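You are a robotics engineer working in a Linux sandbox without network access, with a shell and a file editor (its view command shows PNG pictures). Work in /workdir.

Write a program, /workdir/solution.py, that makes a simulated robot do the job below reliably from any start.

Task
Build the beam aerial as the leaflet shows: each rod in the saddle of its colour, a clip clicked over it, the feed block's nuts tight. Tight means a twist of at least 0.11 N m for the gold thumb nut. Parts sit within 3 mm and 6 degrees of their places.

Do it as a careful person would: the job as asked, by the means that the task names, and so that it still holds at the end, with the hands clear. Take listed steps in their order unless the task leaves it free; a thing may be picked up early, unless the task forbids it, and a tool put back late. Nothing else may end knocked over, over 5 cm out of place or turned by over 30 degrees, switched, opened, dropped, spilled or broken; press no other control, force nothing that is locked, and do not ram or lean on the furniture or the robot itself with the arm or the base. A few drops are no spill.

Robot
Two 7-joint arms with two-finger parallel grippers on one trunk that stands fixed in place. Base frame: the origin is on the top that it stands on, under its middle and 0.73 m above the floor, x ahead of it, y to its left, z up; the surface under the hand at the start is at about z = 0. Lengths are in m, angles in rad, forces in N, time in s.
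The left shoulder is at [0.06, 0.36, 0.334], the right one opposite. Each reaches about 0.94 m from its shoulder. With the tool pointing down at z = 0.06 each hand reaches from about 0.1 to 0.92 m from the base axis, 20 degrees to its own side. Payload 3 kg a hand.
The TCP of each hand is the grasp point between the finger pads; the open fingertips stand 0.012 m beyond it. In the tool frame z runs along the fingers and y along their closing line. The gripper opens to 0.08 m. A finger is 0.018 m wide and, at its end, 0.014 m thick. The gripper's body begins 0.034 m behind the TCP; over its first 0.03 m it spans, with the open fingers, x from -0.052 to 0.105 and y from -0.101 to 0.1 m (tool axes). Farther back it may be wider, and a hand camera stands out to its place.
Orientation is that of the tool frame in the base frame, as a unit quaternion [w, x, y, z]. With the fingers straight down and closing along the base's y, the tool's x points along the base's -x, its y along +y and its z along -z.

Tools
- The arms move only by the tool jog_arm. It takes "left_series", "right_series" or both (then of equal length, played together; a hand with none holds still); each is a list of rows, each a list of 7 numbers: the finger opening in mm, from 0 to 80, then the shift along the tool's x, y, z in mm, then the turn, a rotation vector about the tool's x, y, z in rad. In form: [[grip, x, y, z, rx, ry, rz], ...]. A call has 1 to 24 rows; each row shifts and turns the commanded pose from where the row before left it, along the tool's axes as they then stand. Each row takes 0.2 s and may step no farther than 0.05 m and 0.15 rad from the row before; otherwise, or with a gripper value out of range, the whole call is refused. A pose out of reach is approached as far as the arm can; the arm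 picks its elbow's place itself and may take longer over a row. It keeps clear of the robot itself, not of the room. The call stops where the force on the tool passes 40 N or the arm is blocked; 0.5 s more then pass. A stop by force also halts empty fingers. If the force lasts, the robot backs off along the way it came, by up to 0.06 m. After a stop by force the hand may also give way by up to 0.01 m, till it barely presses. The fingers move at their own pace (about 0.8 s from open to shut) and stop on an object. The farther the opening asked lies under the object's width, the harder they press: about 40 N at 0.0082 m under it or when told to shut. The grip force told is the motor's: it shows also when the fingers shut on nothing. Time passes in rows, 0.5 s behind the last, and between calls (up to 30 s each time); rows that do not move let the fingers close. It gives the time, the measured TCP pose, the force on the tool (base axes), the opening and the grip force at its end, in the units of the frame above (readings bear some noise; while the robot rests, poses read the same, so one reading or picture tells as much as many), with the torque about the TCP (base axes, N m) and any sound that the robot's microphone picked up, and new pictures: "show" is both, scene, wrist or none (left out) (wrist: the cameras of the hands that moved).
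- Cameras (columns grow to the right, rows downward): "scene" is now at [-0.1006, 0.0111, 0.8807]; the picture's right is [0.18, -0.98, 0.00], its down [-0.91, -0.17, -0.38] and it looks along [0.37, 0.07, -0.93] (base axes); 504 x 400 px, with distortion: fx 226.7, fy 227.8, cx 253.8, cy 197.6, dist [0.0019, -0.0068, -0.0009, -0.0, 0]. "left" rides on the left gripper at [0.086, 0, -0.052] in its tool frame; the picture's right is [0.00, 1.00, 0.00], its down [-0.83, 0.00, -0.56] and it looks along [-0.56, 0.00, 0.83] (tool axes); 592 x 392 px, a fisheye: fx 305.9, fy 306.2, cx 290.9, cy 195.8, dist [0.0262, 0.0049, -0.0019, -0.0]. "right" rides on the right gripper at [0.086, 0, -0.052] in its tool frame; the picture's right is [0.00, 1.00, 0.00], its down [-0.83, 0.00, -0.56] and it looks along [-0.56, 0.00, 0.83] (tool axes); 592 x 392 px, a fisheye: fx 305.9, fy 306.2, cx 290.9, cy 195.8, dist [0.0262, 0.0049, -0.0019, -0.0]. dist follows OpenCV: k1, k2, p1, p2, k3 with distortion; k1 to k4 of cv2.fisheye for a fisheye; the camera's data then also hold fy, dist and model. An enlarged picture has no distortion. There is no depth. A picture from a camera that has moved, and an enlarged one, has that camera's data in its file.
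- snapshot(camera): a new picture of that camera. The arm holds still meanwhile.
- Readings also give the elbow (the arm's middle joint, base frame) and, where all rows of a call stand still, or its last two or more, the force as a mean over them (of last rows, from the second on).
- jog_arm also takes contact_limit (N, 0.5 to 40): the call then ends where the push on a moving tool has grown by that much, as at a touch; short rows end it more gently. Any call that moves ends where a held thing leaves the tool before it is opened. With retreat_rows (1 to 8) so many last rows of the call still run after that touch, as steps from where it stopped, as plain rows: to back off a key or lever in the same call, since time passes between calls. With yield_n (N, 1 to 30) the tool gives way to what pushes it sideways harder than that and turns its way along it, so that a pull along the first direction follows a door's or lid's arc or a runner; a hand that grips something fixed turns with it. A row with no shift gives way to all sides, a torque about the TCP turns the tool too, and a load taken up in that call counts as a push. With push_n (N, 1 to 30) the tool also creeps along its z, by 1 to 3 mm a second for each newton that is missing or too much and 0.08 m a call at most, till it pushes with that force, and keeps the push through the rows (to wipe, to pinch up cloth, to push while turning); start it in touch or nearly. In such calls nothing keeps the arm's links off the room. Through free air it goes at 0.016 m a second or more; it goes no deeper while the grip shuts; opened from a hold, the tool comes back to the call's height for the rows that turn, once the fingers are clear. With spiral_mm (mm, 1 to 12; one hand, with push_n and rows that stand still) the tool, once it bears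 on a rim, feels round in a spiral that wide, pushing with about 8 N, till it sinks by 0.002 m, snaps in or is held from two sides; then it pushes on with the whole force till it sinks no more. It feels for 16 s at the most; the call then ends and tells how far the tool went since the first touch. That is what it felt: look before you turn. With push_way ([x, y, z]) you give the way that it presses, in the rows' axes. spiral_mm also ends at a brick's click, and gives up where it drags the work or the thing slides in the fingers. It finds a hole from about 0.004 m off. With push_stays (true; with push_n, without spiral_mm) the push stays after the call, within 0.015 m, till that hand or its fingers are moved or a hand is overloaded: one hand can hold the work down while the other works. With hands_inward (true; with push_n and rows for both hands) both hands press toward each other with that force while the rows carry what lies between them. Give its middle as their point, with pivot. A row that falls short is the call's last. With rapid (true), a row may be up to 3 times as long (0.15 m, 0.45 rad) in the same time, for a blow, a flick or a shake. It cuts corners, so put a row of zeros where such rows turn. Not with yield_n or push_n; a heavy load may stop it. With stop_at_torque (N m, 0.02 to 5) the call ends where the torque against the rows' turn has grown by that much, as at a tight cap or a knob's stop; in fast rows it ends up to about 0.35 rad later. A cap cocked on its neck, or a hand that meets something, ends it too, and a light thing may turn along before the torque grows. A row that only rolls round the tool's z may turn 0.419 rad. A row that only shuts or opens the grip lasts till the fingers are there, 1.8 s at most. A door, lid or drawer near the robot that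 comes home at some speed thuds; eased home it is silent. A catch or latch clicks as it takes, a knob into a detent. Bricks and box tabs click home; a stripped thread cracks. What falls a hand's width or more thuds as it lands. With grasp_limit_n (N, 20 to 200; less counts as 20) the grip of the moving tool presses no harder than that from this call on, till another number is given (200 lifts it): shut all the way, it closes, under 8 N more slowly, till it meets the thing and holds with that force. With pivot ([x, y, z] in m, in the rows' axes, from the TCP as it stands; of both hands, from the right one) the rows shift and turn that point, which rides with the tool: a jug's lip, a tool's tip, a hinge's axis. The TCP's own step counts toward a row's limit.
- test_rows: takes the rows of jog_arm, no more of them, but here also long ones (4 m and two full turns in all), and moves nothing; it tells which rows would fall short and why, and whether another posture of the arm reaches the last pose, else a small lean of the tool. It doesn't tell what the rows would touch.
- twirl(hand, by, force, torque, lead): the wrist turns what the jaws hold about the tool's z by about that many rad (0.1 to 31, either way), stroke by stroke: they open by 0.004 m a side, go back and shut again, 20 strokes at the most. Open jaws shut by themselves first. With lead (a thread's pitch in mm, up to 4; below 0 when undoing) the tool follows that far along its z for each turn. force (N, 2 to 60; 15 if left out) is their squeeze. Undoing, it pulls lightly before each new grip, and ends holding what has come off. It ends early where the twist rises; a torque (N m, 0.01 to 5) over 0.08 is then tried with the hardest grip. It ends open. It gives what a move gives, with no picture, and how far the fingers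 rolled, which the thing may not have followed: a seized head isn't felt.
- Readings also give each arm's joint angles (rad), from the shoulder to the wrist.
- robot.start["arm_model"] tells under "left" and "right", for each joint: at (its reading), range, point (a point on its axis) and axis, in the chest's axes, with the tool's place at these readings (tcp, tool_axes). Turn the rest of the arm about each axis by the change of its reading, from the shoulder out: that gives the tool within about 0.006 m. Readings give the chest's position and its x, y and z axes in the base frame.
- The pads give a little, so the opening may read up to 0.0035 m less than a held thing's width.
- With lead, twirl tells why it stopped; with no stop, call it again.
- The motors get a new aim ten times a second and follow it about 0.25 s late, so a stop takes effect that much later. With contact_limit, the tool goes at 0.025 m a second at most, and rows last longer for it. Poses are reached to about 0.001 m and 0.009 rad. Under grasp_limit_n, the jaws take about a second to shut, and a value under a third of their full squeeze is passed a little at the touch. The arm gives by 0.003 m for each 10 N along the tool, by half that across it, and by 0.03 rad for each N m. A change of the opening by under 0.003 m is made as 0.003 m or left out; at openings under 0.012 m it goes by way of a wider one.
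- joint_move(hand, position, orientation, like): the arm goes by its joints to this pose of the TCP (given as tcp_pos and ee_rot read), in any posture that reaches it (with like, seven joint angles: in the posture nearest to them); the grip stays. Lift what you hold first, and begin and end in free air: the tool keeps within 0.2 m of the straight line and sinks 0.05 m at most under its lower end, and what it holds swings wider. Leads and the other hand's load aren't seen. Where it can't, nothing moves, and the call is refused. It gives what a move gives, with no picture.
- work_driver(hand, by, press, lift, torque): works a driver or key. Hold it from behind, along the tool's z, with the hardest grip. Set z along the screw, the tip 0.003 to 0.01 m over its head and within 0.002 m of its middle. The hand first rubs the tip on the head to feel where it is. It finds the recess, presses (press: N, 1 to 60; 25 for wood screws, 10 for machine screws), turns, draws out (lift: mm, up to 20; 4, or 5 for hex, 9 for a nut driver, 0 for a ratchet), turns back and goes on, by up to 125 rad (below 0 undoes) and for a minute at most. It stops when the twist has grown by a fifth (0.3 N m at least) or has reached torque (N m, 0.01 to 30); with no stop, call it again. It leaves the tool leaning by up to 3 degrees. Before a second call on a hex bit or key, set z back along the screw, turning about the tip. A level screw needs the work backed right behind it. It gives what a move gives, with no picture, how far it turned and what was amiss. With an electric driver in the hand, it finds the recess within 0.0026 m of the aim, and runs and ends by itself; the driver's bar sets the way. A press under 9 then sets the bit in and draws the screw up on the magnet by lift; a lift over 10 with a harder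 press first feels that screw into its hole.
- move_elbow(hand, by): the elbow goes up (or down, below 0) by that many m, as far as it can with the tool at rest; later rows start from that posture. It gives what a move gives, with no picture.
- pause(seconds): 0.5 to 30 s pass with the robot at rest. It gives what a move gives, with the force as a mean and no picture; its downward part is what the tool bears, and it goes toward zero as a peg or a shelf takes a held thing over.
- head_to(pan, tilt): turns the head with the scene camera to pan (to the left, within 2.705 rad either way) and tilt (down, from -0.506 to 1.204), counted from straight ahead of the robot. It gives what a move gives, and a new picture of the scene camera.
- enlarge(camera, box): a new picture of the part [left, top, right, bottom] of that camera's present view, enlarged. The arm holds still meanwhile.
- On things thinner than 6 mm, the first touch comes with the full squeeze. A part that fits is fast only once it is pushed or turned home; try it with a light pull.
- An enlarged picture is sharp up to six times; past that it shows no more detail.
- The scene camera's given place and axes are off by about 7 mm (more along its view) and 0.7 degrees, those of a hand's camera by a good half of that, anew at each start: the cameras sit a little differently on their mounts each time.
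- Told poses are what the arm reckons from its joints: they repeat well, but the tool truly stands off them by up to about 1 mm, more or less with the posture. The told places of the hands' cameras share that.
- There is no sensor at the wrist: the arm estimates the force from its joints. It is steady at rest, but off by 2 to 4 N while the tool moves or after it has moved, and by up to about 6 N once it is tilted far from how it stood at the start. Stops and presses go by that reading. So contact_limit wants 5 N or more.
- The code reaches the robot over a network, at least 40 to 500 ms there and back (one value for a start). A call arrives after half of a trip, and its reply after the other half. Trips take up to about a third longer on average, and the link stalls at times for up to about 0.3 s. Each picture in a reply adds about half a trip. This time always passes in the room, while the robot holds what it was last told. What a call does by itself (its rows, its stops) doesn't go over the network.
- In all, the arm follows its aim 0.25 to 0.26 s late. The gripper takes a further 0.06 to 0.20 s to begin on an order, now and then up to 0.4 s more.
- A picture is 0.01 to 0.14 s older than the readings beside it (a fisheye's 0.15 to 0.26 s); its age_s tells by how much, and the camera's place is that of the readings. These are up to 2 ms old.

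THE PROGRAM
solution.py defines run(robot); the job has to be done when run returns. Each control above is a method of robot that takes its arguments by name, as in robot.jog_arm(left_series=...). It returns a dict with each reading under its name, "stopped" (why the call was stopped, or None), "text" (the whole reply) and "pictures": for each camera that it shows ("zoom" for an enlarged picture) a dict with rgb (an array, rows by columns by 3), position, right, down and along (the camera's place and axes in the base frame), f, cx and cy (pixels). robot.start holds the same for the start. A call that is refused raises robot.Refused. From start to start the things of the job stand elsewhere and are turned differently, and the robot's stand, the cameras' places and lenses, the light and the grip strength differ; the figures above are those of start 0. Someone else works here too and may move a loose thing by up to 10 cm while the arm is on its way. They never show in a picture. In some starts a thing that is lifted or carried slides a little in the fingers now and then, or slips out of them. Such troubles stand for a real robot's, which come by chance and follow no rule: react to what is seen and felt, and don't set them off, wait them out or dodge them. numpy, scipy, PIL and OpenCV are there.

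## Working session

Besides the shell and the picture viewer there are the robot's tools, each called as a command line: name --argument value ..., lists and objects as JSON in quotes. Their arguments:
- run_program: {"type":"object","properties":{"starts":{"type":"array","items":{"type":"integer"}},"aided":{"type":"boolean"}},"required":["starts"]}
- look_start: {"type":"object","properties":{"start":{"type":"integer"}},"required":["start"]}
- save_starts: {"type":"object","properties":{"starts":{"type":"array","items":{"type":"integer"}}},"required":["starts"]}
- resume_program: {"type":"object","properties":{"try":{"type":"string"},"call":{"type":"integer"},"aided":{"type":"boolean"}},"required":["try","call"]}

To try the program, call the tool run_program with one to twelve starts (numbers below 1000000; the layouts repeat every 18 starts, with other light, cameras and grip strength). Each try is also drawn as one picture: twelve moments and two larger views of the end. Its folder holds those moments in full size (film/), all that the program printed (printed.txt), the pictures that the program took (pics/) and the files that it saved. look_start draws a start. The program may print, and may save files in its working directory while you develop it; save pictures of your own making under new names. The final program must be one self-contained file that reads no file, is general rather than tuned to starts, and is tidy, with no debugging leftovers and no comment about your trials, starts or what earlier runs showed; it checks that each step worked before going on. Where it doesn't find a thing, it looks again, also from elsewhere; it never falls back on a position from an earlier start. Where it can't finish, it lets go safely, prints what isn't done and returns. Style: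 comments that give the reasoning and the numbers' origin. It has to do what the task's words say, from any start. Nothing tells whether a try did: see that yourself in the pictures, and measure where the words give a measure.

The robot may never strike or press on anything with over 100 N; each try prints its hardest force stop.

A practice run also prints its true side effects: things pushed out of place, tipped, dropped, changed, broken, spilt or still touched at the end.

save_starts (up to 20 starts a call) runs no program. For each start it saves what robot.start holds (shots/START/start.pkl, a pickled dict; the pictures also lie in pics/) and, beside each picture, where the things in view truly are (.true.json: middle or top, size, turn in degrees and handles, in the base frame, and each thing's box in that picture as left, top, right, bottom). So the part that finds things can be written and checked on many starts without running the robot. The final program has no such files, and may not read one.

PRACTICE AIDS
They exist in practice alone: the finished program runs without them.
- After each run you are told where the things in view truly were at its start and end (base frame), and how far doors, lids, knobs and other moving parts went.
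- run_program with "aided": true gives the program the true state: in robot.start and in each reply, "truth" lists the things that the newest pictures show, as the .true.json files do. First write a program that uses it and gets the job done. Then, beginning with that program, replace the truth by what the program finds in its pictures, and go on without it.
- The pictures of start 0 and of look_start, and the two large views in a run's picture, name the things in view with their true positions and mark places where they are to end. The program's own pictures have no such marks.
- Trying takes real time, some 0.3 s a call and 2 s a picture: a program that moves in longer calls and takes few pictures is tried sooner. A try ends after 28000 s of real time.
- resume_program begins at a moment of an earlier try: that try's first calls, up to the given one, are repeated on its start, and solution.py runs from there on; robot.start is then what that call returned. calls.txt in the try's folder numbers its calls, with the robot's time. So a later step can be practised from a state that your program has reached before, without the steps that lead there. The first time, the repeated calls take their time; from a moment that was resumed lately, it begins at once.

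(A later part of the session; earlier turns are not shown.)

```bash
cd /workdir; cat src/g_chain.py src/h_room.py src/i_arm.py
```

```text
# ----------------------------------------------------------------------------------------
# The arm's joints, to choose postures and to foresee where the links go.
# ----------------------------------------------------------------------------------------

def between(A, B, step, turn_step):
    """Evenly spaced poses on the straight way from A (left out) to B."""
    distance, angle = apart(A, B)
    count = max(1, int(np.ceil(max(distance / step, angle / turn_step) - 1e-6)))
    spin = rotvec(inverse(A) @ B)
    return [pose(A[:3, 3] + t * (B - A)[:3, 3], (A @ turn(*(t * spin)))[:3, :3])
            for t in np.arange(1, count + 1) / count]


def crossing(axis):
    """The matrix that takes the cross product with the axis."""
    return np.array([[0, -axis[2], axis[1]], [axis[2], 0, -axis[0]], [-axis[1], axis[0], 0]])


def spun(axis, angles):
    K, angles = crossing(axis), np.asarray(angles)[..., None, None]
    return np.eye(3) + np.sin(angles) * K + (1 - np.cos(angles)) * (K @ K)


def applied(R, v):
    return (R @ v[..., None])[..., 0]


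def angle_about(axis, u, v):
    """The turn about the axis that takes u nearest to v."""
    return np.arctan2((u @ crossing(axis).T * v).sum(-1), (u * v).sum(-1) - (u @ axis) * (v @ axis))


def two_turns(a, b, u, v, branch):
    """The turns about a and b, the one about b made first, that take u to v; NaN for none."""
    c = a @ b
    s, t = (v @ a - c * (u @ b)) / (1 - c * c), (u @ b - c * (v @ a)) / (1 - c * c)
    rest = ((u * u).sum(-1) - s * s - t * t - 2 * s * t * c) / (1 - c * c)
    out = branch * np.sqrt(np.where(rest >= 0, rest, np.nan))
    halfway = s[..., None] * a + t[..., None] * b + out[..., None] * (crossing(a) @ b)
    return angle_about(a, halfway, v), angle_about(b, u, halfway)


class Chain:
    """Three axes meet in the shoulder and two in the wrist, so for each angle of the last
    joint the others follow in closed form."""

    def __init__(self, model, chest):
        self.at = np.array(model["at"])
        self.low, self.high = np.array(model["range"]).T
        self.high[3] -= 0.03  # joint_move doesn't fold the elbow quite to its stop.
        self.points = carry(chest, model["point"])
        self.axes = unit(np.array(model["axis"])) @ chest[:3, :3].T
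        axes = Rotation.from_matrix(np.array(model["tool_axes"]).T).as_matrix()
        self.tool = chest @ pose(model["tcp"], axes)
        self.shoulder = self.points[0]

    def forward(self, joints):
        """The tool's pose, and a point on each joint's axis with the axis; also for stacks."""
        R, p, points, axes = np.eye(3), np.zeros(joints.shape[:-1] + (3,)), [], []
        for k in range(7):
            points.append(R @ self.points[k] + p)
            R = R @ spun(self.axes[k], joints[..., k] - self.at[k])
            axes.append(R @ self.axes[k])
            p = points[k] - R @ self.points[k]
        tool = np.zeros(joints.shape[:-1] + (4, 4))
        tool[..., :3, :3], tool[..., :3, 3], tool[..., 3, 3] = R, p, 1
        return tool @ self.tool, np.stack(points, -2), np.stack(axes, -2)

    def postures(self, T, lasts):
        """All postures that reach T with one of these angles of the last joint."""
        a, (shoulder, elbow, wrist, flange) = self.axes, self.points[[0, 3, 5, 6]]
        last, branch = np.tile(lasts - self.at[6], 2), np.repeat((-1, 1), len(lasts))
        whole = T @ inverse(self.tool)
        R = whole[:3, :3] @ spun(a[6], -last)
        arm = carry(whole, flange) + R @ (wrist - flange) - shoulder
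        # The elbow sets the length from shoulder to wrist, the wrist turns the hand against that
        # line, and the shoulder turns it all into place.
        u, v = wrist - elbow, shoulder - elbow
        along = (u @ a[3]) * (v @ a[3])
        cos = ((u @ u + v @ v - (arm * arm).sum(1)) / 2 - along) / (
            norm(crossing(a[3]) @ u) * norm(crossing(a[3]) @ v))
        bend = angle_about(a[3], u, v) - np.arccos(np.where(np.abs(cos) <= 1, cos, np.nan))
        fifth, sixth = two_turns(a[4], a[5], applied(R.transpose(0, 2, 1), -arm),
                                 spun(a[3], -bend) @ v - u, branch)
        R = R @ spun(a[5], -sixth) @ spun(a[4], -fifth) @ spun(a[3], -bend)
        found = []
        for branch in (-1, 1):
            first, second = two_turns(a[0], a[1], a[2], R @ a[2], branch)
            third = angle_about(a[2], a[3], spun(a[1], -second) @ spun(a[0], -first) @ R @ a[3])
            found.append(np.column_stack([first, second, third, bend, fifth, sixth, last]))
        found = (np.vstack(found) + self.at - self.low) % (2 * np.pi) + self.low
        return found[self.spare(found) > 0]

    def follow(self, joints, T):
        """The joints that reach T with the least motion, as rows of jog_arm do, or None."""
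        for _ in range(8):
            tool, points, axes = self.forward(joints)
            error = np.r_[(T - tool)[:3, 3], cv2.Rodrigues(T[:3, :3] @ tool[:3, :3].T)[0][:, 0]]
            if norm(error) < 2e-3:
                return joints
            J = np.vstack([np.cross(axes, tool[:3, 3] - points).T, axes.T])
            step = J.T @ np.linalg.solve(J @ J.T + 1e-5 * np.eye(6), error)
            joints = joints + step * min(1, 0.5 / np.abs(step).max())
        return None

    def links(self, joints):
        """The links as capsules (one end, the other, radius): upper arm, shoulder, elbow,
        forearm, wrist, last link, hand. Sizes are read off pictures of the arm."""
        tool, points, axes = self.forward(joints)
        p, a = np.moveaxis(points, -2, 0), np.moveaxis(axes, -2, 0)
        forearm = a[4] * ((p[3] - p[5]) * a[4]).sum(-1, keepdims=True)
        tcp, back = tool[..., :3, 3], -tool[..., :3, 2]
        ends = [(p[0], p[2]), (p[0] - 0.065 * a[1], p[0] + 0.065 * a[1]),
                (p[3] - 0.06 * a[3], p[3] + 0.06 * a[3]), (p[5] + 0.85 * forearm, p[5]),
                (p[5] - 0.065 * a[5], p[5] + 0.065 * a[5]), (tcp + 0.15 * back, tcp + 0.22 * back),
                (tcp + 0.07 * back, tcp + 0.1 * back)]
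        first, second = (np.stack(end, -2) for end in zip(*ends))
        return first, second, np.array([0.065, 0.065, 0.065, 0.065, 0.055, 0.05, 0.11])

    def strain(self, joints):
        """How awkward postures are: the elbow swung out from above the line from shoulder to
        wrist, the upper arm and the forearm twisted, a joint near its stop, little agility."""
        points = self.forward(joints)[1]
        line = unit(points[..., 5, :] - self.shoulder)
        elbow, up = (unit(np.cross(line, v)) for v in (points[..., 3, :] - self.shoulder, UP))
        swing = np.arccos(np.clip((elbow * up).sum(-1), -1, 1))
        flipped = ramp(np.abs(joints[..., 2]), 1.5, 1.9)  # the arm reaches back over its shoulder
        return (1.2 * swing ** 2 + 0.04 * joints[..., 2] ** 2 + 0.2 * joints[..., 4] ** 2
                + ramp(self.spare(joints), 0.3, 0) ** 2 + ramp(self.agility(joints), 0.2, 0.08) ** 2
                + 5 * flipped)

    def agility(self, joints):
        """The tool's least motion for a unit of the joints', with 0.3 m counted as a rad. Under
        0.1 the arm follows its rows poorly and misreads the force."""
        tool, points, axes = self.forward(joints)
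        moves = np.concatenate([np.cross(axes, tool[..., None, :3, 3] - points) / 0.3, axes], -1)
        return np.linalg.svd(moves, compute_uv=False)[..., -1]

    def spare(self, joints):
        """The angle left to the nearest stop."""
        return np.minimum(joints - self.low, self.high - joints).min(-1)


# ----------------------------------------------------------------------------------------
# What the hands and arms have to keep clear of.
# ----------------------------------------------------------------------------------------

# One half of the hand as boxes in the tool frame: spans in x, |y| and z, in mm, measured with
# the other hand's camera. The first three are a finger, and move out by half the opening.
HAND_BOXES = np.array([
    [(-9.5, 9.5), (0, 14), (-5, 12)], [(-10, 10), (2, 20), (-14, -5)],
    [(-11, 11), (6, 26), (-34, -14)],
    [(-20, 20), (0, 103), (-80, -34)], [(-30, 30), (0, 105), (-125, -80)],  # body, with its cable
    [(-52, -20), (0, 15), (-78, -44)],  # the box on its back
    [(75, 109), (0, 13), (-80, -48)], [(20, 80), (0, 8), (-98, -67)],  # camera and bracket
    [(-45, 45), (0, 90), (-150, -108)]]) * MM  # last link
FINGER_TRAVEL = np.array([[[0], [0.5 * (k < 3)], [0]] for k in range(len(HAND_BOXES))])
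HALF_HAND = [box(*spans, "black") for spans in HAND_BOXES[:4] / MM]  # what its own camera sees
TRAVEL_HEIGHT = 0.115  # the aerial is 79 mm tall, the tape measure 67 mm


def hand_outline():
    """Points on the boxes' edges, at most 18 mm apart, and the way each moves with the jaws."""
    points = []
    for (spans, travel), side in itertools.product(zip(HAND_BOXES, FINGER_TRAVEL), (-1, 1)):
        for axis in range(3):
            ticks = list(spans)
            ticks[axis] = np.linspace(*spans[axis], int(np.ptp(spans[axis]) / (18 * MM)) + 2)
            points += [(x, side * y, z, 0, side * travel[1, 0], 0)
                       for x, y, z in itertools.product(*ticks)]
    return np.hsplit(np.unique(points, axis=0), 2)


HAND_POINTS, HAND_TRAVEL = hand_outline()


def hand_points(opening):
    return HAND_POINTS + opening * HAND_TRAVEL


def hand_gap(T, opening, points):
    """How far the nearest of the points is from the hand at T."""
    if not len(points):
        return 1.0
    local = (points - T[:3, 3]) @ T[:3, :3]
    local[:, 1] = np.abs(local[:, 1])
    boxes = HAND_BOXES + opening * FINGER_TRAVEL
    out = np.maximum(np.abs(local[:, None] - boxes.mean(2)) - np.ptp(boxes, axis=2) / 2, 0)
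    return np.sqrt(np.einsum("pbi,pbi->pb", out, out).min())


def raised(T, points):
    """T, lifted till these points of the tool frame are all at travel height."""
    return shift(z=max(0.0, TRAVEL_HEIGHT - carry(T, points)[:, 2].min())) @ T


def capsule_gap(points, first, second, radius):
    along = second - first
    offsets = points[..., None, :] - first
    share = np.clip(np.einsum("...ci,ci->...c", offsets, along) / (along ** 2).sum(1), 0, 1)
    offsets = offsets - share[..., None] * along
    return (np.sqrt(np.einsum("...i,...i->...", offsets, offsets)) - radius).min(-1)


def trunk(chains):
    """The robot's fixed parts as capsules: the head's post with its foot, plate and mast, and
    under each shoulder the column with its base."""
    capsules = [((0, 0, 0), (0, 0, 0.03), 0.055), ((-0.08, 0, 0.07), (0.04, 0, 0.07), 0.028),
                ((0, 0, 0.08), (-0.16, 0, 0.85), 0.022)]
    for chain in chains:
        foot = chain.shoulder * [1, 1, 0]
        capsules += [(foot, chain.shoulder, 0.075),
                     (foot + [-0.06, 0, 0], foot + [-0.08, 0, 0.02], 0.1)]
    return [np.array(column, float) for column in zip(*capsules)]


class Part:
    def __init__(self, kind, T):
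        self.kind, self.pose = kind, T
        self.seat = None
        self.held = False
        self.tries = 0  # at getting it out of the growing aerial's way


class Room:
    def __init__(self, chains):
        self.chains = chains
        self.trunk = trunk(chains.values())
        self.boom = self.leaflet = None
        self.parts = []
        self.clutter = np.zeros((0, 3))  # points on things that don't belong to the job

    def loose(self, kind=None):
        return [part for part in self.parts
                if not (part.seat or part.held) and kind in (None, part.kind)]

    def built(self, seat):
        return next((part for part in self.parts if part.seat is seat), None)

    def things(self, without=None):
        """Shapes and poses of all that is known to stand on the bench."""
        known = [(part.kind, part.pose) for part in self.parts
                 if part is not without and not part.held]
        return known + [("boom", self.boom), ("leaflet", self.leaflet)]

    def solids(self, without=None):
        return [(SHAPES[kind], T) for kind, T in self.things(without)]

    def cloud(self, without, seats=()):
        """Their surfaces as points, with these seats filled."""
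        things = self.things(without)
        things += [(seat.kind, self.boom @ seat.pose) for seat in seats if not self.built(seat)]
        return cKDTree(np.vstack([self.clutter] + [carry(T, SKINS[kind]) for kind, T in things]))

    def wall_gap(self, points):
        """The wall runs along the boom, right behind the leaflet's prop."""
        behind = self.boom[:3, 1] @ (self.leaflet - self.boom)[:3, 3] + 0.193
        return behind - (points - self.boom[:3, 3]) @ self.boom[:3, 1]

    def gap(self, points, other_arm):
        """The room that points have before they come too near something big. The robot itself
        stops about 25 mm short of its own body; 8 mm cover the error of the leaflet's pose."""
        capsules = [np.concatenate(pair) for pair in zip(self.trunk, other_arm)]
        gap = np.minimum(capsule_gap(points, *capsules) - 0.025, self.wall_gap(points) - 0.02)
        return np.minimum(gap, LEAFLET_ROOM.gap(carry(inverse(self.leaflet), points)) - 0.008)


# ----------------------------------------------------------------------------------------
# One arm: its readings, moves and camera.
# ----------------------------------------------------------------------------------------

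class Setback(Exception):
    """A step didn't work out; it can be planned anew from how things now stand. The weight
    tells how much that counts towards giving the step up."""

    def __init__(self, what, weight=1):
        super().__init__(what)
        self.weight = weight


class Arm:
    def __init__(self, robot, hand, room):
        self.robot, self.hand, self.room, self.chain = robot, hand, room, room.chains[hand]
        self.sounds = ""  # what the microphone has picked up lately
        self.note(robot.start)
        self.aim, self.opening = self.tcp, min(self.width, 0.08)
        self.lens = robot.start["pictures"][hand]
        self.mount = inverse(self.tcp) @ View(self.lens).told
        self.fix = None  # the camera's true pose in the told one, once calibrated
        self.boom = None  # the boom's pose as this arm reckons it
        self.table = table_colour(self.lens["rgb"])
        self.other = None
        self.park = self.joints
        self.trail = []  # the postures that the arm has come by since it was parked
        self.arrived = True
        self.load, self.grip = None, None  # the part held and its pose in the tool frame

    def note(self, reply):
        w, x, y, z = reply[self.hand + "_ee_rot"]
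        self.tcp = pose(reply[self.hand + "_tcp_pos"], Rotation.from_quat([x, y, z, w]).as_matrix())
        self.width = reply[self.hand + "_gripper_width"]
        self.joints = np.array(reply[self.hand + "_joint angles"])
        self.sounds += "".join(line for line in reply.get("text", "").splitlines() if "heard" in line)
        return reply

    def outline(self):
        """Points on the hand and on what it holds, in the tool frame."""
        if self.load is None:
            return hand_points(self.opening)
        return np.vstack([hand_points(self.width), carry(self.grip, SKINS[self.load.kind][::4])])

    def solids(self):
        """The hand as its own camera sees it: shapes and poses."""
        halves = [self.tcp, self.tcp @ turn(z=np.pi)]
        return ([(HALF_HAND[:3], T @ shift(y=self.width / 2)) for T in halves]
                + [(HALF_HAND[3:], T) for T in halves])

    def choose_park(self):
        """The idle arm waits high up and as far round to its own side as the wall allows. There
        it is out of the other arm's way and out of the head's view of the bench."""
        for azimuth in np.arange(80, -61, -10) * DEG * np.sign(self.chain.shoulder[1]):
            at = self.chain.shoulder * [1, 1, 0] + carry(turn(z=azimuth), (0.4, 0, 0.72))
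            T = downward(at, azimuth + np.pi / 2)
            found = self.room.wall_gap(carry(T, HAND_POINTS)).min() > 0.06 and self.posture(T)
            if found:
                self.park = found[1]
                return

    def link_gap(self, joints, other_joints):
        """The room left round the links from the elbow on, for a stack of postures. They stay
        above all that lies on the bench."""
        first, second, radius = self.chain.links(joints)
        link = np.array([2, 2, 3, 3, 3, 3, 4, 4, 5, 5])
        share = np.array([0, 1, 0, 0.25, 0.5, 0.75, 0, 1, 0, 1])[:, None]
        points = first[:, link] + share * (second - first)[:, link]
        others = self.other.chain.links(other_joints)
        gap = (np.minimum(self.room.gap(points, others), points[..., 2] - 0.04) - radius[link]).min(1)
        # joint_move keeps the wrist's middle 0.22 m from the axis of the other shoulder.
        wrists = (first[:, 4] + second[:, 4]) / 2
        return np.minimum(gap, capsule_gap(wrists, others[0][1:2], others[1][1:2], 0.222))

    def posture(self, T, ways=(), spare=0.08):
        """The easiest posture at T from which the arm can follow each way, a list of poses,
        while the other arm is parked. Gives its cost and the joints at the first way's end."""
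        chain = self.chain

        def ranked(lasts):
            found = chain.postures(T, lasts)
            found = found[chain.spare(found) > spare]
            strain = chain.strain(found)
            found, strain = found[strain < 5], strain[strain < 5]
            gap = self.link_gap(found, self.other.park) if len(found) else strain
            cost = strain + 0.5 * ramp(gap, 0.03, 0)
            return [(cost[k], found[k]) for k in np.argsort(cost) if gap[k] > 0]

        coarse = ranked(np.arange(chain.low[6], chain.high[6], 4 * DEG))
        if not coarse:
            return None
        fine = ranked(coarse[0][1][6] + np.linspace(-3, 3, 25) * DEG)
        for cost, joints in fine[:1] + coarse[2:14:4]:
            ends = [self.traced(joints, T, way, spare) for way in ways or [[]]]
            if all(end is not None for end in ends):
                return cost, ends[0]
        return None

    def traced(self, joints, T, way, spare):
        """The joints after jogging from T along the way, or None if something is in the way."""
        passed = [joints]
        for A, B in zip([T, *way], way):
            for step in between(A, B, 0.05, 0.3):
                passed.append(self.chain.follow(passed[-1], step))
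                if passed[-1] is None or self.chain.spare(passed[-1]) < spare / 2:
                    return None
        passed = np.array(passed)
        clear = self.link_gap(passed, self.other.park).min() > 0
        return passed[-1] if clear and (not way or self.chain.agility(passed).min() > 0.11) else None

    def route(self, goal, seed=0):
        """Postures that lead to the goal on straight lines in joint space, high enough over the
        bench and clear of the big things, or None."""
        outline, other = self.outline(), self.other.chain.links(self.other.joints)

        def gap(path):
            tools = self.chain.forward(path)[0]
            points = outline @ tools[:, :3, :3].transpose(0, 2, 1) + tools[:, None, :3, 3]
            height = points[..., 2].min(1) - 0.08
            return np.min([height, self.room.gap(points, other).min(1),
                           self.link_gap(path, self.other.joints)], 0)

        def clear(a, b):
            share = np.linspace(0, 1, int(np.abs(b - a).max() / 0.1) + 6)[:, None]
            # 15 mm to spare, but for the first and last stretch if an end has less.
            need = np.minimum(0.015, np.minimum(ends[0] + 0.02 * norm(a + share * (b - a) - start),
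                                                ends[1] + 0.02 * norm(a + share * (b - a) - goal)))
            return all((gap((a + share * (b - a))[k::3]) > need[k::3] - 0.004).all() for k in range(3))

        start = self.joints
        ends = gap(np.array([start, goal]))
        if not seed and clear(start, goal):
            return [goal]
        rng = np.random.default_rng(seed)
        vias = start + rng.uniform(0, 1, (400, 1)) * (goal - start)
        vias += rng.normal(0, 1, vias.shape) * rng.uniform(0.05, 0.7, (400, 1))
        vias = vias.clip(self.chain.low + 0.1, self.chain.high - 0.1)
        vias = vias[np.argsort(norm(vias - start) + norm(vias - goal))]
        tilts = self.chain.forward(np.vstack([start, goal, vias]))[0][:, 2, 2]
        vias = vias[tilts[2:] < tilts[:2].max() + 0.25]  # The hand keeps pointing down.
        vias = vias[gap(vias) > 0.02]
        firsts, lasts = [], []
        for via in vias:
            onward, back = clear(start, via), clear(via, goal)
            if onward and back:
                return [via, goal]
            firsts += [via] * onward
            lasts += [via] * back
        for first, last in itertools.product(firsts[:12], lasts[:12]):
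            if clear(first, last):
                return [first, last, goal]
        return None

    def swing(self, joints, halvings=1):
        """Goes to a posture by joint_move and tells whether that was allowed. It refuses to stray
        far from the straight line, so a long way may take two calls."""
        T, start = self.chain.forward(joints)[0], self.joints
        try:
            reply = self.note(self.robot.joint_move(
                hand=self.hand, position=T[:3, 3].tolist(), like=joints.tolist(),
                orientation=np.roll(Rotation.from_matrix(T[:3, :3]).as_quat(), 1).tolist()))
        except self.robot.Refused:
            halfway = (self.joints + joints) / 2
            return halvings > 0 and all(self.swing(q, halvings - 1) for q in (halfway, joints))
        self.trail.append(start)
        self.arrived = not reply["stopped"] and apart(self.tcp, T)[0] < 0.005
        self.aim = T if self.arrived else self.tcp
        self.check_load()
        if not self.arrived:
            raise Setback(f"the {self.hand} arm was stopped: {reply['stopped']}")
        return True

    def travel(self, joints):
        """Parks the other arm and goes to the posture, if need be by way of its own park."""
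        self.other.retire()
        if not self.move_to(joints):
            self.retire()
            if not self.move_to(joints):
                raise Setback(f"no way for the {self.hand} arm")

    def retire(self):
        """Goes to the park. Where it finds no way there, it first goes back as it came."""
        trail = self.trail[:]
        while not self.move_to(self.park):
            if not (trail and self.swing(trail.pop())):
                raise Setback(f"no way back for the {self.hand} arm")
        self.trail.clear()

    def stands_at(self, joints):
        """Joints 1 and 3 can make up for each other, so it is the links that count."""
        here, there = (self.chain.forward(q) for q in (self.joints, joints))
        return np.abs(here[0] - there[0]).max() < 0.012 and norm(here[1] - there[1]).max() < 0.02

    def is_near(self, T):
        distance, angle = apart(self.tcp, T)
        return distance < 0.025 and angle < 16 * DEG

    def move_to(self, joints):
        """Tells whether the arm got there."""
        if self.stands_at(joints):
            return True
        self.rise()
        routes = (self.route(joints, seed) for seed in range(3))
        return any(route and all(self.swing(via) for via in route) for route in routes)

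    def check_load(self):
        """The thinnest hold, on a rod's shaft, is 6 mm wide."""
        if self.load and self.width < 2 * MM:
            self.room.parts.remove(self.load)
            self.load = None
            raise Setback("the part slipped out of the fingers")

    def rise(self):
        above = raised(self.aim, self.outline())
        if above[2, 3] - self.aim[2, 3] > 0.008:
            self.go(above)

    def go(self, *poses, step=0.035, opening=None, still=0, **more):
        """Jogs through the poses, then stands for some rows. Gives the reply; self.arrived
        tells whether the tool got there."""
        if opening is not None:
            self.opening = opening
        moves = []
        for goal in poses:
            for T in between(self.aim, goal, step, 0.12):
                move = inverse(self.aim) @ T
                moves.append([*move[:3, 3] / MM, *rotvec(move)])
                self.aim = T
        rows = [[float(v) for v in (self.opening / MM, *move)] for move in moves + [[0] * 6] * still]
        for first in range(0, len(rows), 24):  # A call takes 24 rows at the most.
            reply = self.note(self.robot.jog_arm(
                **{self.hand + "_series": rows[first:first + 24]}, **more))
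            if reply["stopped"]:
                break
        distance, angle = apart(self.aim, self.tcp)
        self.arrived = not reply["stopped"] and distance < 2.5 * MM and angle < 1.5 * DEG
        if not self.arrived:
            self.aim = self.tcp  # Rows go on from where the arm stopped.
        self.check_load()
        return reply

    def press(self, force, **more):
        """Pushes straight down and eases off again. Gives the tool's pose under the push."""
        self.go(still=8, push_n=force, push_way=(-self.aim[2, :3]).tolist(), **more)
        pressed = self.tcp
        # The arm gives by 0.3 mm to the N, so its aim has gone that much deeper than the tool.
        self.aim = shift(z=-0.3 * MM * force) @ pressed
        self.go(shift(z=-0.5 * MM) @ pressed, step=3 * MM)
        self.aim = self.tcp
        return pressed

    def jaws(self, opening):
        return self.go(opening=opening, still=1)

    def camera_at(self, T):
        """The hand's camera as it would stand with the tool at T."""
        told = T @ self.mount
        axes = dict(zip(("right", "down", "along", "position"), told[:3].T))
        return View({**self.lens, **axes}, self.fix)

    def look(self, points=None):
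        """A picture, enlarged round the points if any are given."""
        if points is None:
            return View(self.robot.snapshot(camera=self.hand)["pictures"][self.hand], self.fix)
        return enlarged(self.robot, self.hand, self.camera_at(self.tcp), points, self.fix)


def enlarged(robot, camera, view, points, fix):
    """A new, square picture of the part of the view that shows the points."""
    pixels = view.project(points)
    low, high = pixels.min(0), pixels.max(0)
    half = np.clip((high - low).max() / 2, view.size[0] / 20, view.size.min() / 2)
    middle = np.clip((low + high) / 2, half, view.size - half)
    frame = [int(v) for v in (*middle - half, *middle + half)]
    return View(robot.enlarge(camera=camera, box=frame)["pictures"]["zoom"], fix)
```

```bash
cd /workdir; cat src/j_plan.py
```

```text
# ----------------------------------------------------------------------------------------
# Planning the next move of a part. A part that can be taken from straight above goes to its
# seat. One that lies awkwardly is first moved to open bench; one on its side is tipped upright.
# ----------------------------------------------------------------------------------------

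SIZE = {kind: np.ptp(corners, axis=0) for kind, corners in CORNERS.items()}
PLAY = 10 * MM  # how much wider than the part the jaws open


class Grasp:
    """A way to take a resting part. gripped is the part's pose once the jaws have shut. If it
    were set down on the same spot, the tool would end at down and the part at rest."""

    def __init__(self, cost, tool, width, opening, gripped, down=None, rest=None):
        self.cost, self.tool, self.width, self.opening = cost, tool, width, min(opening, 0.08)
        self.gripped = gripped
        self.down = tool if down is None else down
        self.rest = gripped if rest is None else rest
        self.grip = inverse(tool) @ gripped


def fitting_grasps(kind, P):
    """Grasps from above, with the fingertips high enough to clear the seat. The block is taken
    beside its rods, across its width; the others across their x. A slight lean keeps the wrist
    off the shoulder where a saddle stands close before it."""
    if P[2, 2] < 0.9:
        return
    if kind == "block":
        places = [((x, 0, 8), yaw, 0, 28) for x in (-22, 22) for yaw in (90, 270)]
    elif kind == "nut":
        places = [((0, 0, 9), yaw, 0, 17.5) for yaw in range(0, 360, 30)]
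    else:
        height, width = (10.5, 27) if kind == "clip" else (12.5, 14)
        places = [((0, 0, height), yaw, lean, width) for lean in (0, 14, -14) for yaw in (0, 180)]
    for at, yaw, lean, width in places:
        # It leans about a line 8 mm beyond the TCP, where the pads bear.
        tool = downward(np.array(at) * MM, yaw * DEG) @ about(8 * MM * UP, (0, lean * DEG, 0))
        tool = shift(z=abs(lean) / 10 * MM) @ tool
        yield Grasp(abs(lean) / 35, P @ tool, width * MM, width * MM + PLAY, P)


def tipping_grasps(kind, P):
    """Grasps that turn a clip or nut by a quarter towards upright. The hand can lean 50 degrees
    with its camera up and 30 with it down before it nears the bench; the part falls the last 10."""
    if P[2, 2] > 0.9:
        return
    if P[2, 2] > -0.9:
        tops = [unit(P[:3, 2] * [1, 1, 0])]
    else:
        tops = [(P @ turn(z=a * DEG))[:3, 1] for a in range(0, 360, 30 if kind == "nut" else 180)]
    middle = P[:3, 3]
    for top, lean in itertools.product(tops, (50 * DEG, -30 * DEG)):
        axis = np.cross(top, UP)
        rest = resting(kind, about(middle, 90 * DEG * axis) @ P)
        tipped = resting(kind, about(middle, 80 * DEG * axis) @ P)
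        # The TCP is 17.5 mm up both before and after, which keeps the fingertips 3 mm up.
        at = middle + (17.5 * MM - middle[2]) * UP + (17.5 * MM - rest[2, 3]) * top
        tool = downward(at, bearing(axis) + np.pi * (lean > 0)) @ turn(y=lean)
        width = np.ptp(carry(P, CORNERS[kind]) @ axis)
        yield Grasp(0.2 * (lean < 0), tool, width, width + PLAY, P, tipped @ inverse(P) @ tool, rest)


def holds(kind, P):
    """Where the jaws can hold a part just to move it: cost, place and closing line in the part's
    frame, width, the most skew in degrees, and how high up the fingertips may be (all in mm)."""
    x, y, z = np.eye(3)
    if kind == "nut" and abs(P[2, 2]) > 0.9:
        return [(0, 0 * x, spun(z, a * DEG)[0], 17.5, 0, 10) for a in range(0, 180, 15)]
    if kind == "nut":
        return [(0, 0 * x, unit(np.cross(P[2, :3], z)), 17.5, 24, 7), (0.3, 0 * x, z, 13, 24, 10)]
    if kind == "clip":  # A pad fits between its legs, so across them it is taken at one leg.
        found = [(0, 0 * x, x, 27, 24, 12)]
        found += [(0.4, s * 11 * x, line, width, 12, 12)
                  for s in (-1, 1) for line, width in ((y, 16), (z, 20.6))]
        return [hold for hold in found if abs(P[2, :3] @ hold[2]) < 0.5]
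    if kind == "block":
        return ([(0, s * 24 * x, y, 28, 12, 10) for s in (-1, 1)] + [(0.3, 0 * x, x, 68, 0, 10)]
                + [(0.4 + abs(s) / 100, s * y, x, 6, 36, 7) for s in (-74, -55, -30, 30, 55, 74)])
    end = ROD_LENGTH[kind] / 2 - 8
    return [(0, 0 * x, x, 14, 24, 11)] + [(0.2 + abs(s) / 200, s * y, x, 7, 36, 7)
                                          for s in (-end, -45, -25, 25, 45, end)]


def moving_grasps(kind, P):
    """All grasps that are good enough to move a part, the plainest first. Leaning and rolling
    keep the hand's wide body off the boom; a skewed grasp turns the part as the jaws shut."""
    places = holds(kind, P)
    choices = [(hold[0] + (lean / 50) ** 2 + (roll / 14) ** 2 + (skew / 24) ** 2, k, flip, lean, roll, skew)
               for k, hold in enumerate(places) for flip in (0, 180) for lean in (0, 18, 34, 48, -15, -28)
               for skew in range(-hold[4], hold[4] + 1, 12) for roll in (0, -5, 5, -9, 9, -13, 13)]
    for cost, k, flip, lean, roll, skew in sorted(choices):
        _, place, line, width, _, highest = places[k]
        at, opening = carry(P, place * MM), max((width + 0.4 * abs(skew)) * MM + PLAY, 0.018)
        # The outer edge of the lower finger, 14 mm thick, starts 2.7 mm over the bench. The upper
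        # one of a rolled hand must still come down beside the part as the jaws shut.
        if 2.7 + (14 + opening / MM / 2 + width / 2) * np.sin(abs(roll) * DEG) > highest:
            continue
        tool = (downward(at, bearing(P[:3, :3] @ line) + (flip + skew) * DEG)
                @ turn(x=roll * DEG) @ turn(y=lean * DEG) @ shift(z=-6 * MM))
        tips = carry(tool, hand_points(opening)[HAND_TRAVEL[:, 1] != 0])[:, 2].min()
        yield Grasp(cost, shift(z=2.7 * MM - tips) @ tool, width * MM, opening, about(at, skew * DEG * UP) @ P)


class Move:
    """One pick and place. Ways are lists of poses that start low and end at travel height."""

    def __init__(self, part, arm, grasp, cost, joints, way_in, way_out):
        self.part, self.arm, self.grasp, self.cost, self.joints = part, arm, grasp, cost, joints
        self.way_in, self.way_out = way_in, way_out
        self.seated = None  # the part's pose in the boom's frame, if it goes to its seat
        self.rest = self.way_down = self.way_off = None  # else its next pose on the bench
        self.next_joints = None


class Planner:
    def __init__(self, room, arms, bench, barred, part, seat):
        self.room, self.arms, self.part, self.kind = room, arms, part, part.kind
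        self.seat, self.bench, self.barred = seat, bench, barred
        last = max(k for k, other in enumerate(SEATS) if other.kind == part.kind)
        self.now, self.later = room.cloud(part), room.cloud(part, SEATS[:last])
        self.seatings = {}

    def free(self, way, opening, cloud, margin):
        """Whether the hand can follow the way without touching the bench or what lies on it."""
        if carry(way[0], hand_points(opening))[:, 2].min() < 1.5 * MM:
            return False
        near = cloud.data[cloud.query_ball_point(way[0][:3, 3], 0.17)]
        steps = [way[0]] + [T for A, B in zip(way, way[1:]) for T in between(A, B, 0.012, 0.1)]
        return all(hand_gap(T, opening, near) > margin for T in steps)

    def approach(self, tool, opening, P, cloud, margin):
        """The open hand's way up from a part at P: back along the fingers first, or straight."""
        if hand_gap(tool, opening, carry(P, SKINS[self.kind])) < 1 * MM:
            return None
        for back in (0.025, 0.0) if tool[2, 2] > -0.99 else (0.0,):
            way = [tool, tool @ shift(z=-back)]
            way.append(raised(way[-1], hand_points(opening)))
            if self.free(way, opening, cloud, margin):
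                return way
        return None

    def carried(self, grasp):
        return np.vstack([hand_points(grasp.width), carry(grasp.grip, CORNERS[self.kind])])

    def departure(self, grasp, cloud, margin):
        """The way out with the part: straight up, or first level out from under the boom, with a
        turn if the part is hemmed in."""
        held = carry(grasp.grip, SKINS[self.kind])
        at_rest = cloud.query(carry(self.part.pose, SKINS[self.kind]))[0].min()
        # Between two skins the distance reads up to 2.5 mm too long.
        need = min(margin + 2.5 * MM, at_rest - 0.5 * MM)
        low = shift(z=3 * MM) @ grasp.tool
        for spin, length in itertools.product((0, 20, -20, 40, -40), (0, 0.025, 0.05, 0.08, 0.12)):
            for a in range(0, 360 if length else 1, 30):
                slide = length * (self.room.boom @ turn(z=a * DEG))[:3, 0]
                out = pose(slide) @ about(low[:3, 3], spin * DEG * UP) @ low
                passed = itertools.chain(
                    (shift(z=z * MM) @ out for z in (36, 24, *range(0, 80, 4))),
                    (T for B in [out] for T in between(low, B, 0.004, 0.03)))
                if all(cloud.query(carry(T, held), distance_upper_bound=0.02)[0].min() > need
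                       for T in passed):
                    way = [low, out, raised(out, self.carried(grasp))]
                    if self.free(way, grasp.width, cloud, min(margin, 2 * MM)):
                        return way
        return None

    def reach(self, arm, ways, outlines, easy):
        """The arm's cost and joints for ways that begin at one pose, or None. Where easy, with
        enough in hand that a part some mm off its place can still be reached."""
        other = arm.other.chain.links(arm.other.park)
        for way, outline in zip(ways, outlines):
            points = np.vstack([carry(T, outline) for T in way])
            if self.room.gap(points, other).min() < 0.012 * easy:
                return None
        found = arm.posture(ways[0][0], [way[1:] for way in ways], 0.2 if easy else 0.12)
        return found if found and found[0] < (1.0 if easy else 3.0) else None

    def takes(self, grasp, P, arms, margin, easy=False, later=False):
        """A move for each of the arms that can take the part at P with the grasp, now or when the
        part's turn has come."""
        cloud = self.later if later else self.now
        way_in = self.approach(grasp.tool, grasp.opening, P, cloud, margin)
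        if way_in is None:
            return []
        arms = [arm for arm in arms if norm(grasp.tool[:3, 3] - arm.chain.shoulder) < 0.95
                and not self.barred(arm, grasp.tool)]
        arms = [arm for arm in arms if self.reach(arm, [way_in], [hand_points(grasp.opening)], easy)]
        way_out = arms and self.departure(grasp, cloud, margin)
        if not way_out or self.view_of(arms[0], way_in[-1], P) < 0.5:
            return []
        moves = []
        for arm in arms:
            found = self.reach(arm, [way_in, way_out], [hand_points(grasp.opening), self.carried(grasp)], easy)
            if found:
                # Time counts a little: a rad of travel takes 1.5 s.
                cost = grasp.cost + found[0] + 0.1 * np.abs(found[1] - arm.joints).max()
                cost += 0.4 * (not arm.other.stands_at(arm.other.park)) - 0.3 * arm.is_near(way_in[-1])
                moves.append(Move(self.part, arm, grasp, cost, found[1], way_in, way_out))
        return moves

    def view_of(self, arm, T, P):
        """The share of the part that the camera would see with the tool at T."""
        view, points = arm.camera_at(T), carry(P, SKINS[self.kind][::5])
        things = [(SHAPES[kind], T) for kind, T in self.room.things(self.part)
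                  if kind == "boom" or T[2, 3] > 0.03]
        return np.mean(view.shows(view.project(points)) & ~hidden(view.eye, points, things))

    def seating(self, arm, grip):
        """The easiest way for the arm to hold the part over its seat: cost, joints and pose."""
        if self.kind == "nut":  # round, so any grip comes to the same
            grip = inverse(downward(inverse(grip)[:3, 3], 0))
        key = arm.hand, tuple(np.round(grip, 3).ravel())
        if key not in self.seatings:
            found = []
            for yaw in range(0, 360, 90 if self.kind == "nut" else 180):
                tool = self.room.boom @ self.seat.pose @ turn(z=yaw * DEG) @ inverse(grip)
                outline = np.vstack([hand_points(0.04), carry(grip, CORNERS[self.kind])])
                reach = not self.barred(arm, tool) and self.reach(
                    arm, [[tool, raised(tool, outline)]], [outline], False)
                if reach and reach[0] < 1.5:
                    found.append((*reach, tool))
            self.seatings[key] = found
        return self.seatings[key]

    def fittings(self, P, arms, margin, easy=False):
        """Moves that take the part from P to its seat."""
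        for grasp in fitting_grasps(self.kind, P):
            able = [arm for arm in arms if self.seating(arm, grasp.grip)]
            for move in self.takes(grasp, P, able, margin, easy, easy) if able else []:
                cost, move.next_joints, tool = min(
                    self.seating(move.arm, grasp.grip),
                    key=lambda found: found[0] + 0.1 * np.abs(found[1] - move.joints).max())
                move.cost += cost + 0.1 * np.abs(move.next_joints - move.joints).max()
                move.seated = inverse(self.room.boom) @ tool @ grasp.grip
                yield move

    def ready(self, P, arms):
        """Whether one of the arms can easily get the part further from P."""
        tippings = (self.takes(grasp, P, arms, 8 * MM, True, True) for grasp in tipping_grasps(self.kind, P))
        return any(self.fittings(P, arms, 8 * MM, True)) or any(tippings)

    def stage(self, move):
        """Finds the move a spot on the bench from which the part is ready to go on, if
        possible in the same hand. Tells whether there is one."""
        arm, grasp = move.arm, move.grasp
        here, goal = grasp.rest[:3, 3] * [1, 1, 0], (self.room.boom @ self.seat.pose)[:3, 3]
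        spots = self.bench.spots()
        # The hand wants about 0.13 m from tall things and 0.09 m from other parts, and an arm
        # is at ease about 0.5 m from its shoulder.
        tall = self.later.data[:, 2] > 0.025
        to_tall, to_low = (cKDTree(self.later.data[some, :2]).query(spots[:, :2])[0] for some in (tall, ~tall))
        to_tall = np.minimum(to_tall, capsule_gap(spots, *self.room.trunk) - 0.03)
        effort = (0.4 * norm(spots - here) + 0.3 * norm(spots - goal)
                  + 0.6 * ramp(to_tall, 0.13, 0.03) + 0.4 * ramp(to_low, 0.09, 0.03)
                  + 2 * ramp(np.abs(norm((spots - arm.chain.shoulder)[:, :2]) - 0.52), 0.1, 0.6))
        yaws = np.arange(-180, 180, 30) * DEG
        effort = effort[:, None] + 0.03 * np.abs(yaws)
        effort += np.random.default_rng(0).uniform(0, 0.25, effort.shape)  # for variety early on
        fallback, tried = None, 0
        for index in np.argsort(effort, axis=None)[:1500]:
            level = pose(spots[index // len(yaws)], yaws[index % len(yaws)] * UP) @ pose(-here)
            rest, tool = level @ grasp.rest, level @ grasp.down
            points = carry(rest, SKINS[self.kind][::4])
            if self.later.query(points, distance_upper_bound=0.03)[0].min() < 0.025 or not self.bench.bears(points):
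                continue
            way = self.approach(tool, grasp.opening, level @ grasp.down @ grasp.grip, self.now, 8 * MM)
            if way is None or self.barred(arm, tool):
                continue
            down = [tool, raised(tool, self.carried(grasp))]
            found = self.reach(arm, [down, way], [self.carried(grasp), hand_points(grasp.opening)], False)
            tried += 1
            if found and found[0] < 2:
                choice = rest, down, way, found[1]
                if self.ready(rest, [arm]):
                    fallback = choice
                    break
                if fallback is None and self.ready(rest, [arm.other]):
                    fallback = choice
            if tried > (50 if fallback else 200):
                break
        if fallback:
            move.rest, move.way_down, move.way_off, move.next_joints = fallback
        return bool(fallback)

    def best(self, grasps, margin):
        """The cheapest move with one of the grasps that has a spot to go to."""
        moves = []
        for grasp in grasps:
            if len(moves) > 11 or (moves and grasp.cost > min(move.cost for move in moves) - 0.3):
                break
            moves += self.takes(grasp, self.part.pose, self.arms, margin)
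        return next((move for move in sorted(moves, key=lambda move: move.cost)[:4]
                     if self.stage(move)), None)

    def fitting_move(self, most=3.5):
        moves = [move for move in self.fittings(self.part.pose, self.arms, 4 * MM) if move.cost < most]
        return min(moves, key=lambda move: move.cost, default=None)

    def tipping_move(self):
        return self.best(tipping_grasps(self.kind, self.part.pose), 5 * MM)

    def clearing_move(self):
        P = self.part.pose
        return self.best(moving_grasps(self.kind, P), 5 * MM) or self.best(moving_grasps(self.kind, P), 2 * MM)

    def gets_shut_in(self):
        """Whether the steps before the part's turn would make it harder to get at."""
        P = self.part.pose
        if self.later.query(carry(P, SKINS[self.kind]))[0].min() > 0.13:
            return False

        def plainest(most, later):
            grasps = itertools.takewhile(lambda grasp: grasp.cost < most, moving_grasps(self.kind, P))
            return next((grasp.cost for grasp in grasps
                         if self.takes(grasp, P, self.arms, 5 * MM, later=later)), None)

        cost = plainest(2.5, False)
        return cost is None or plainest(max(0.6, cost + 0.2), True) is None
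```

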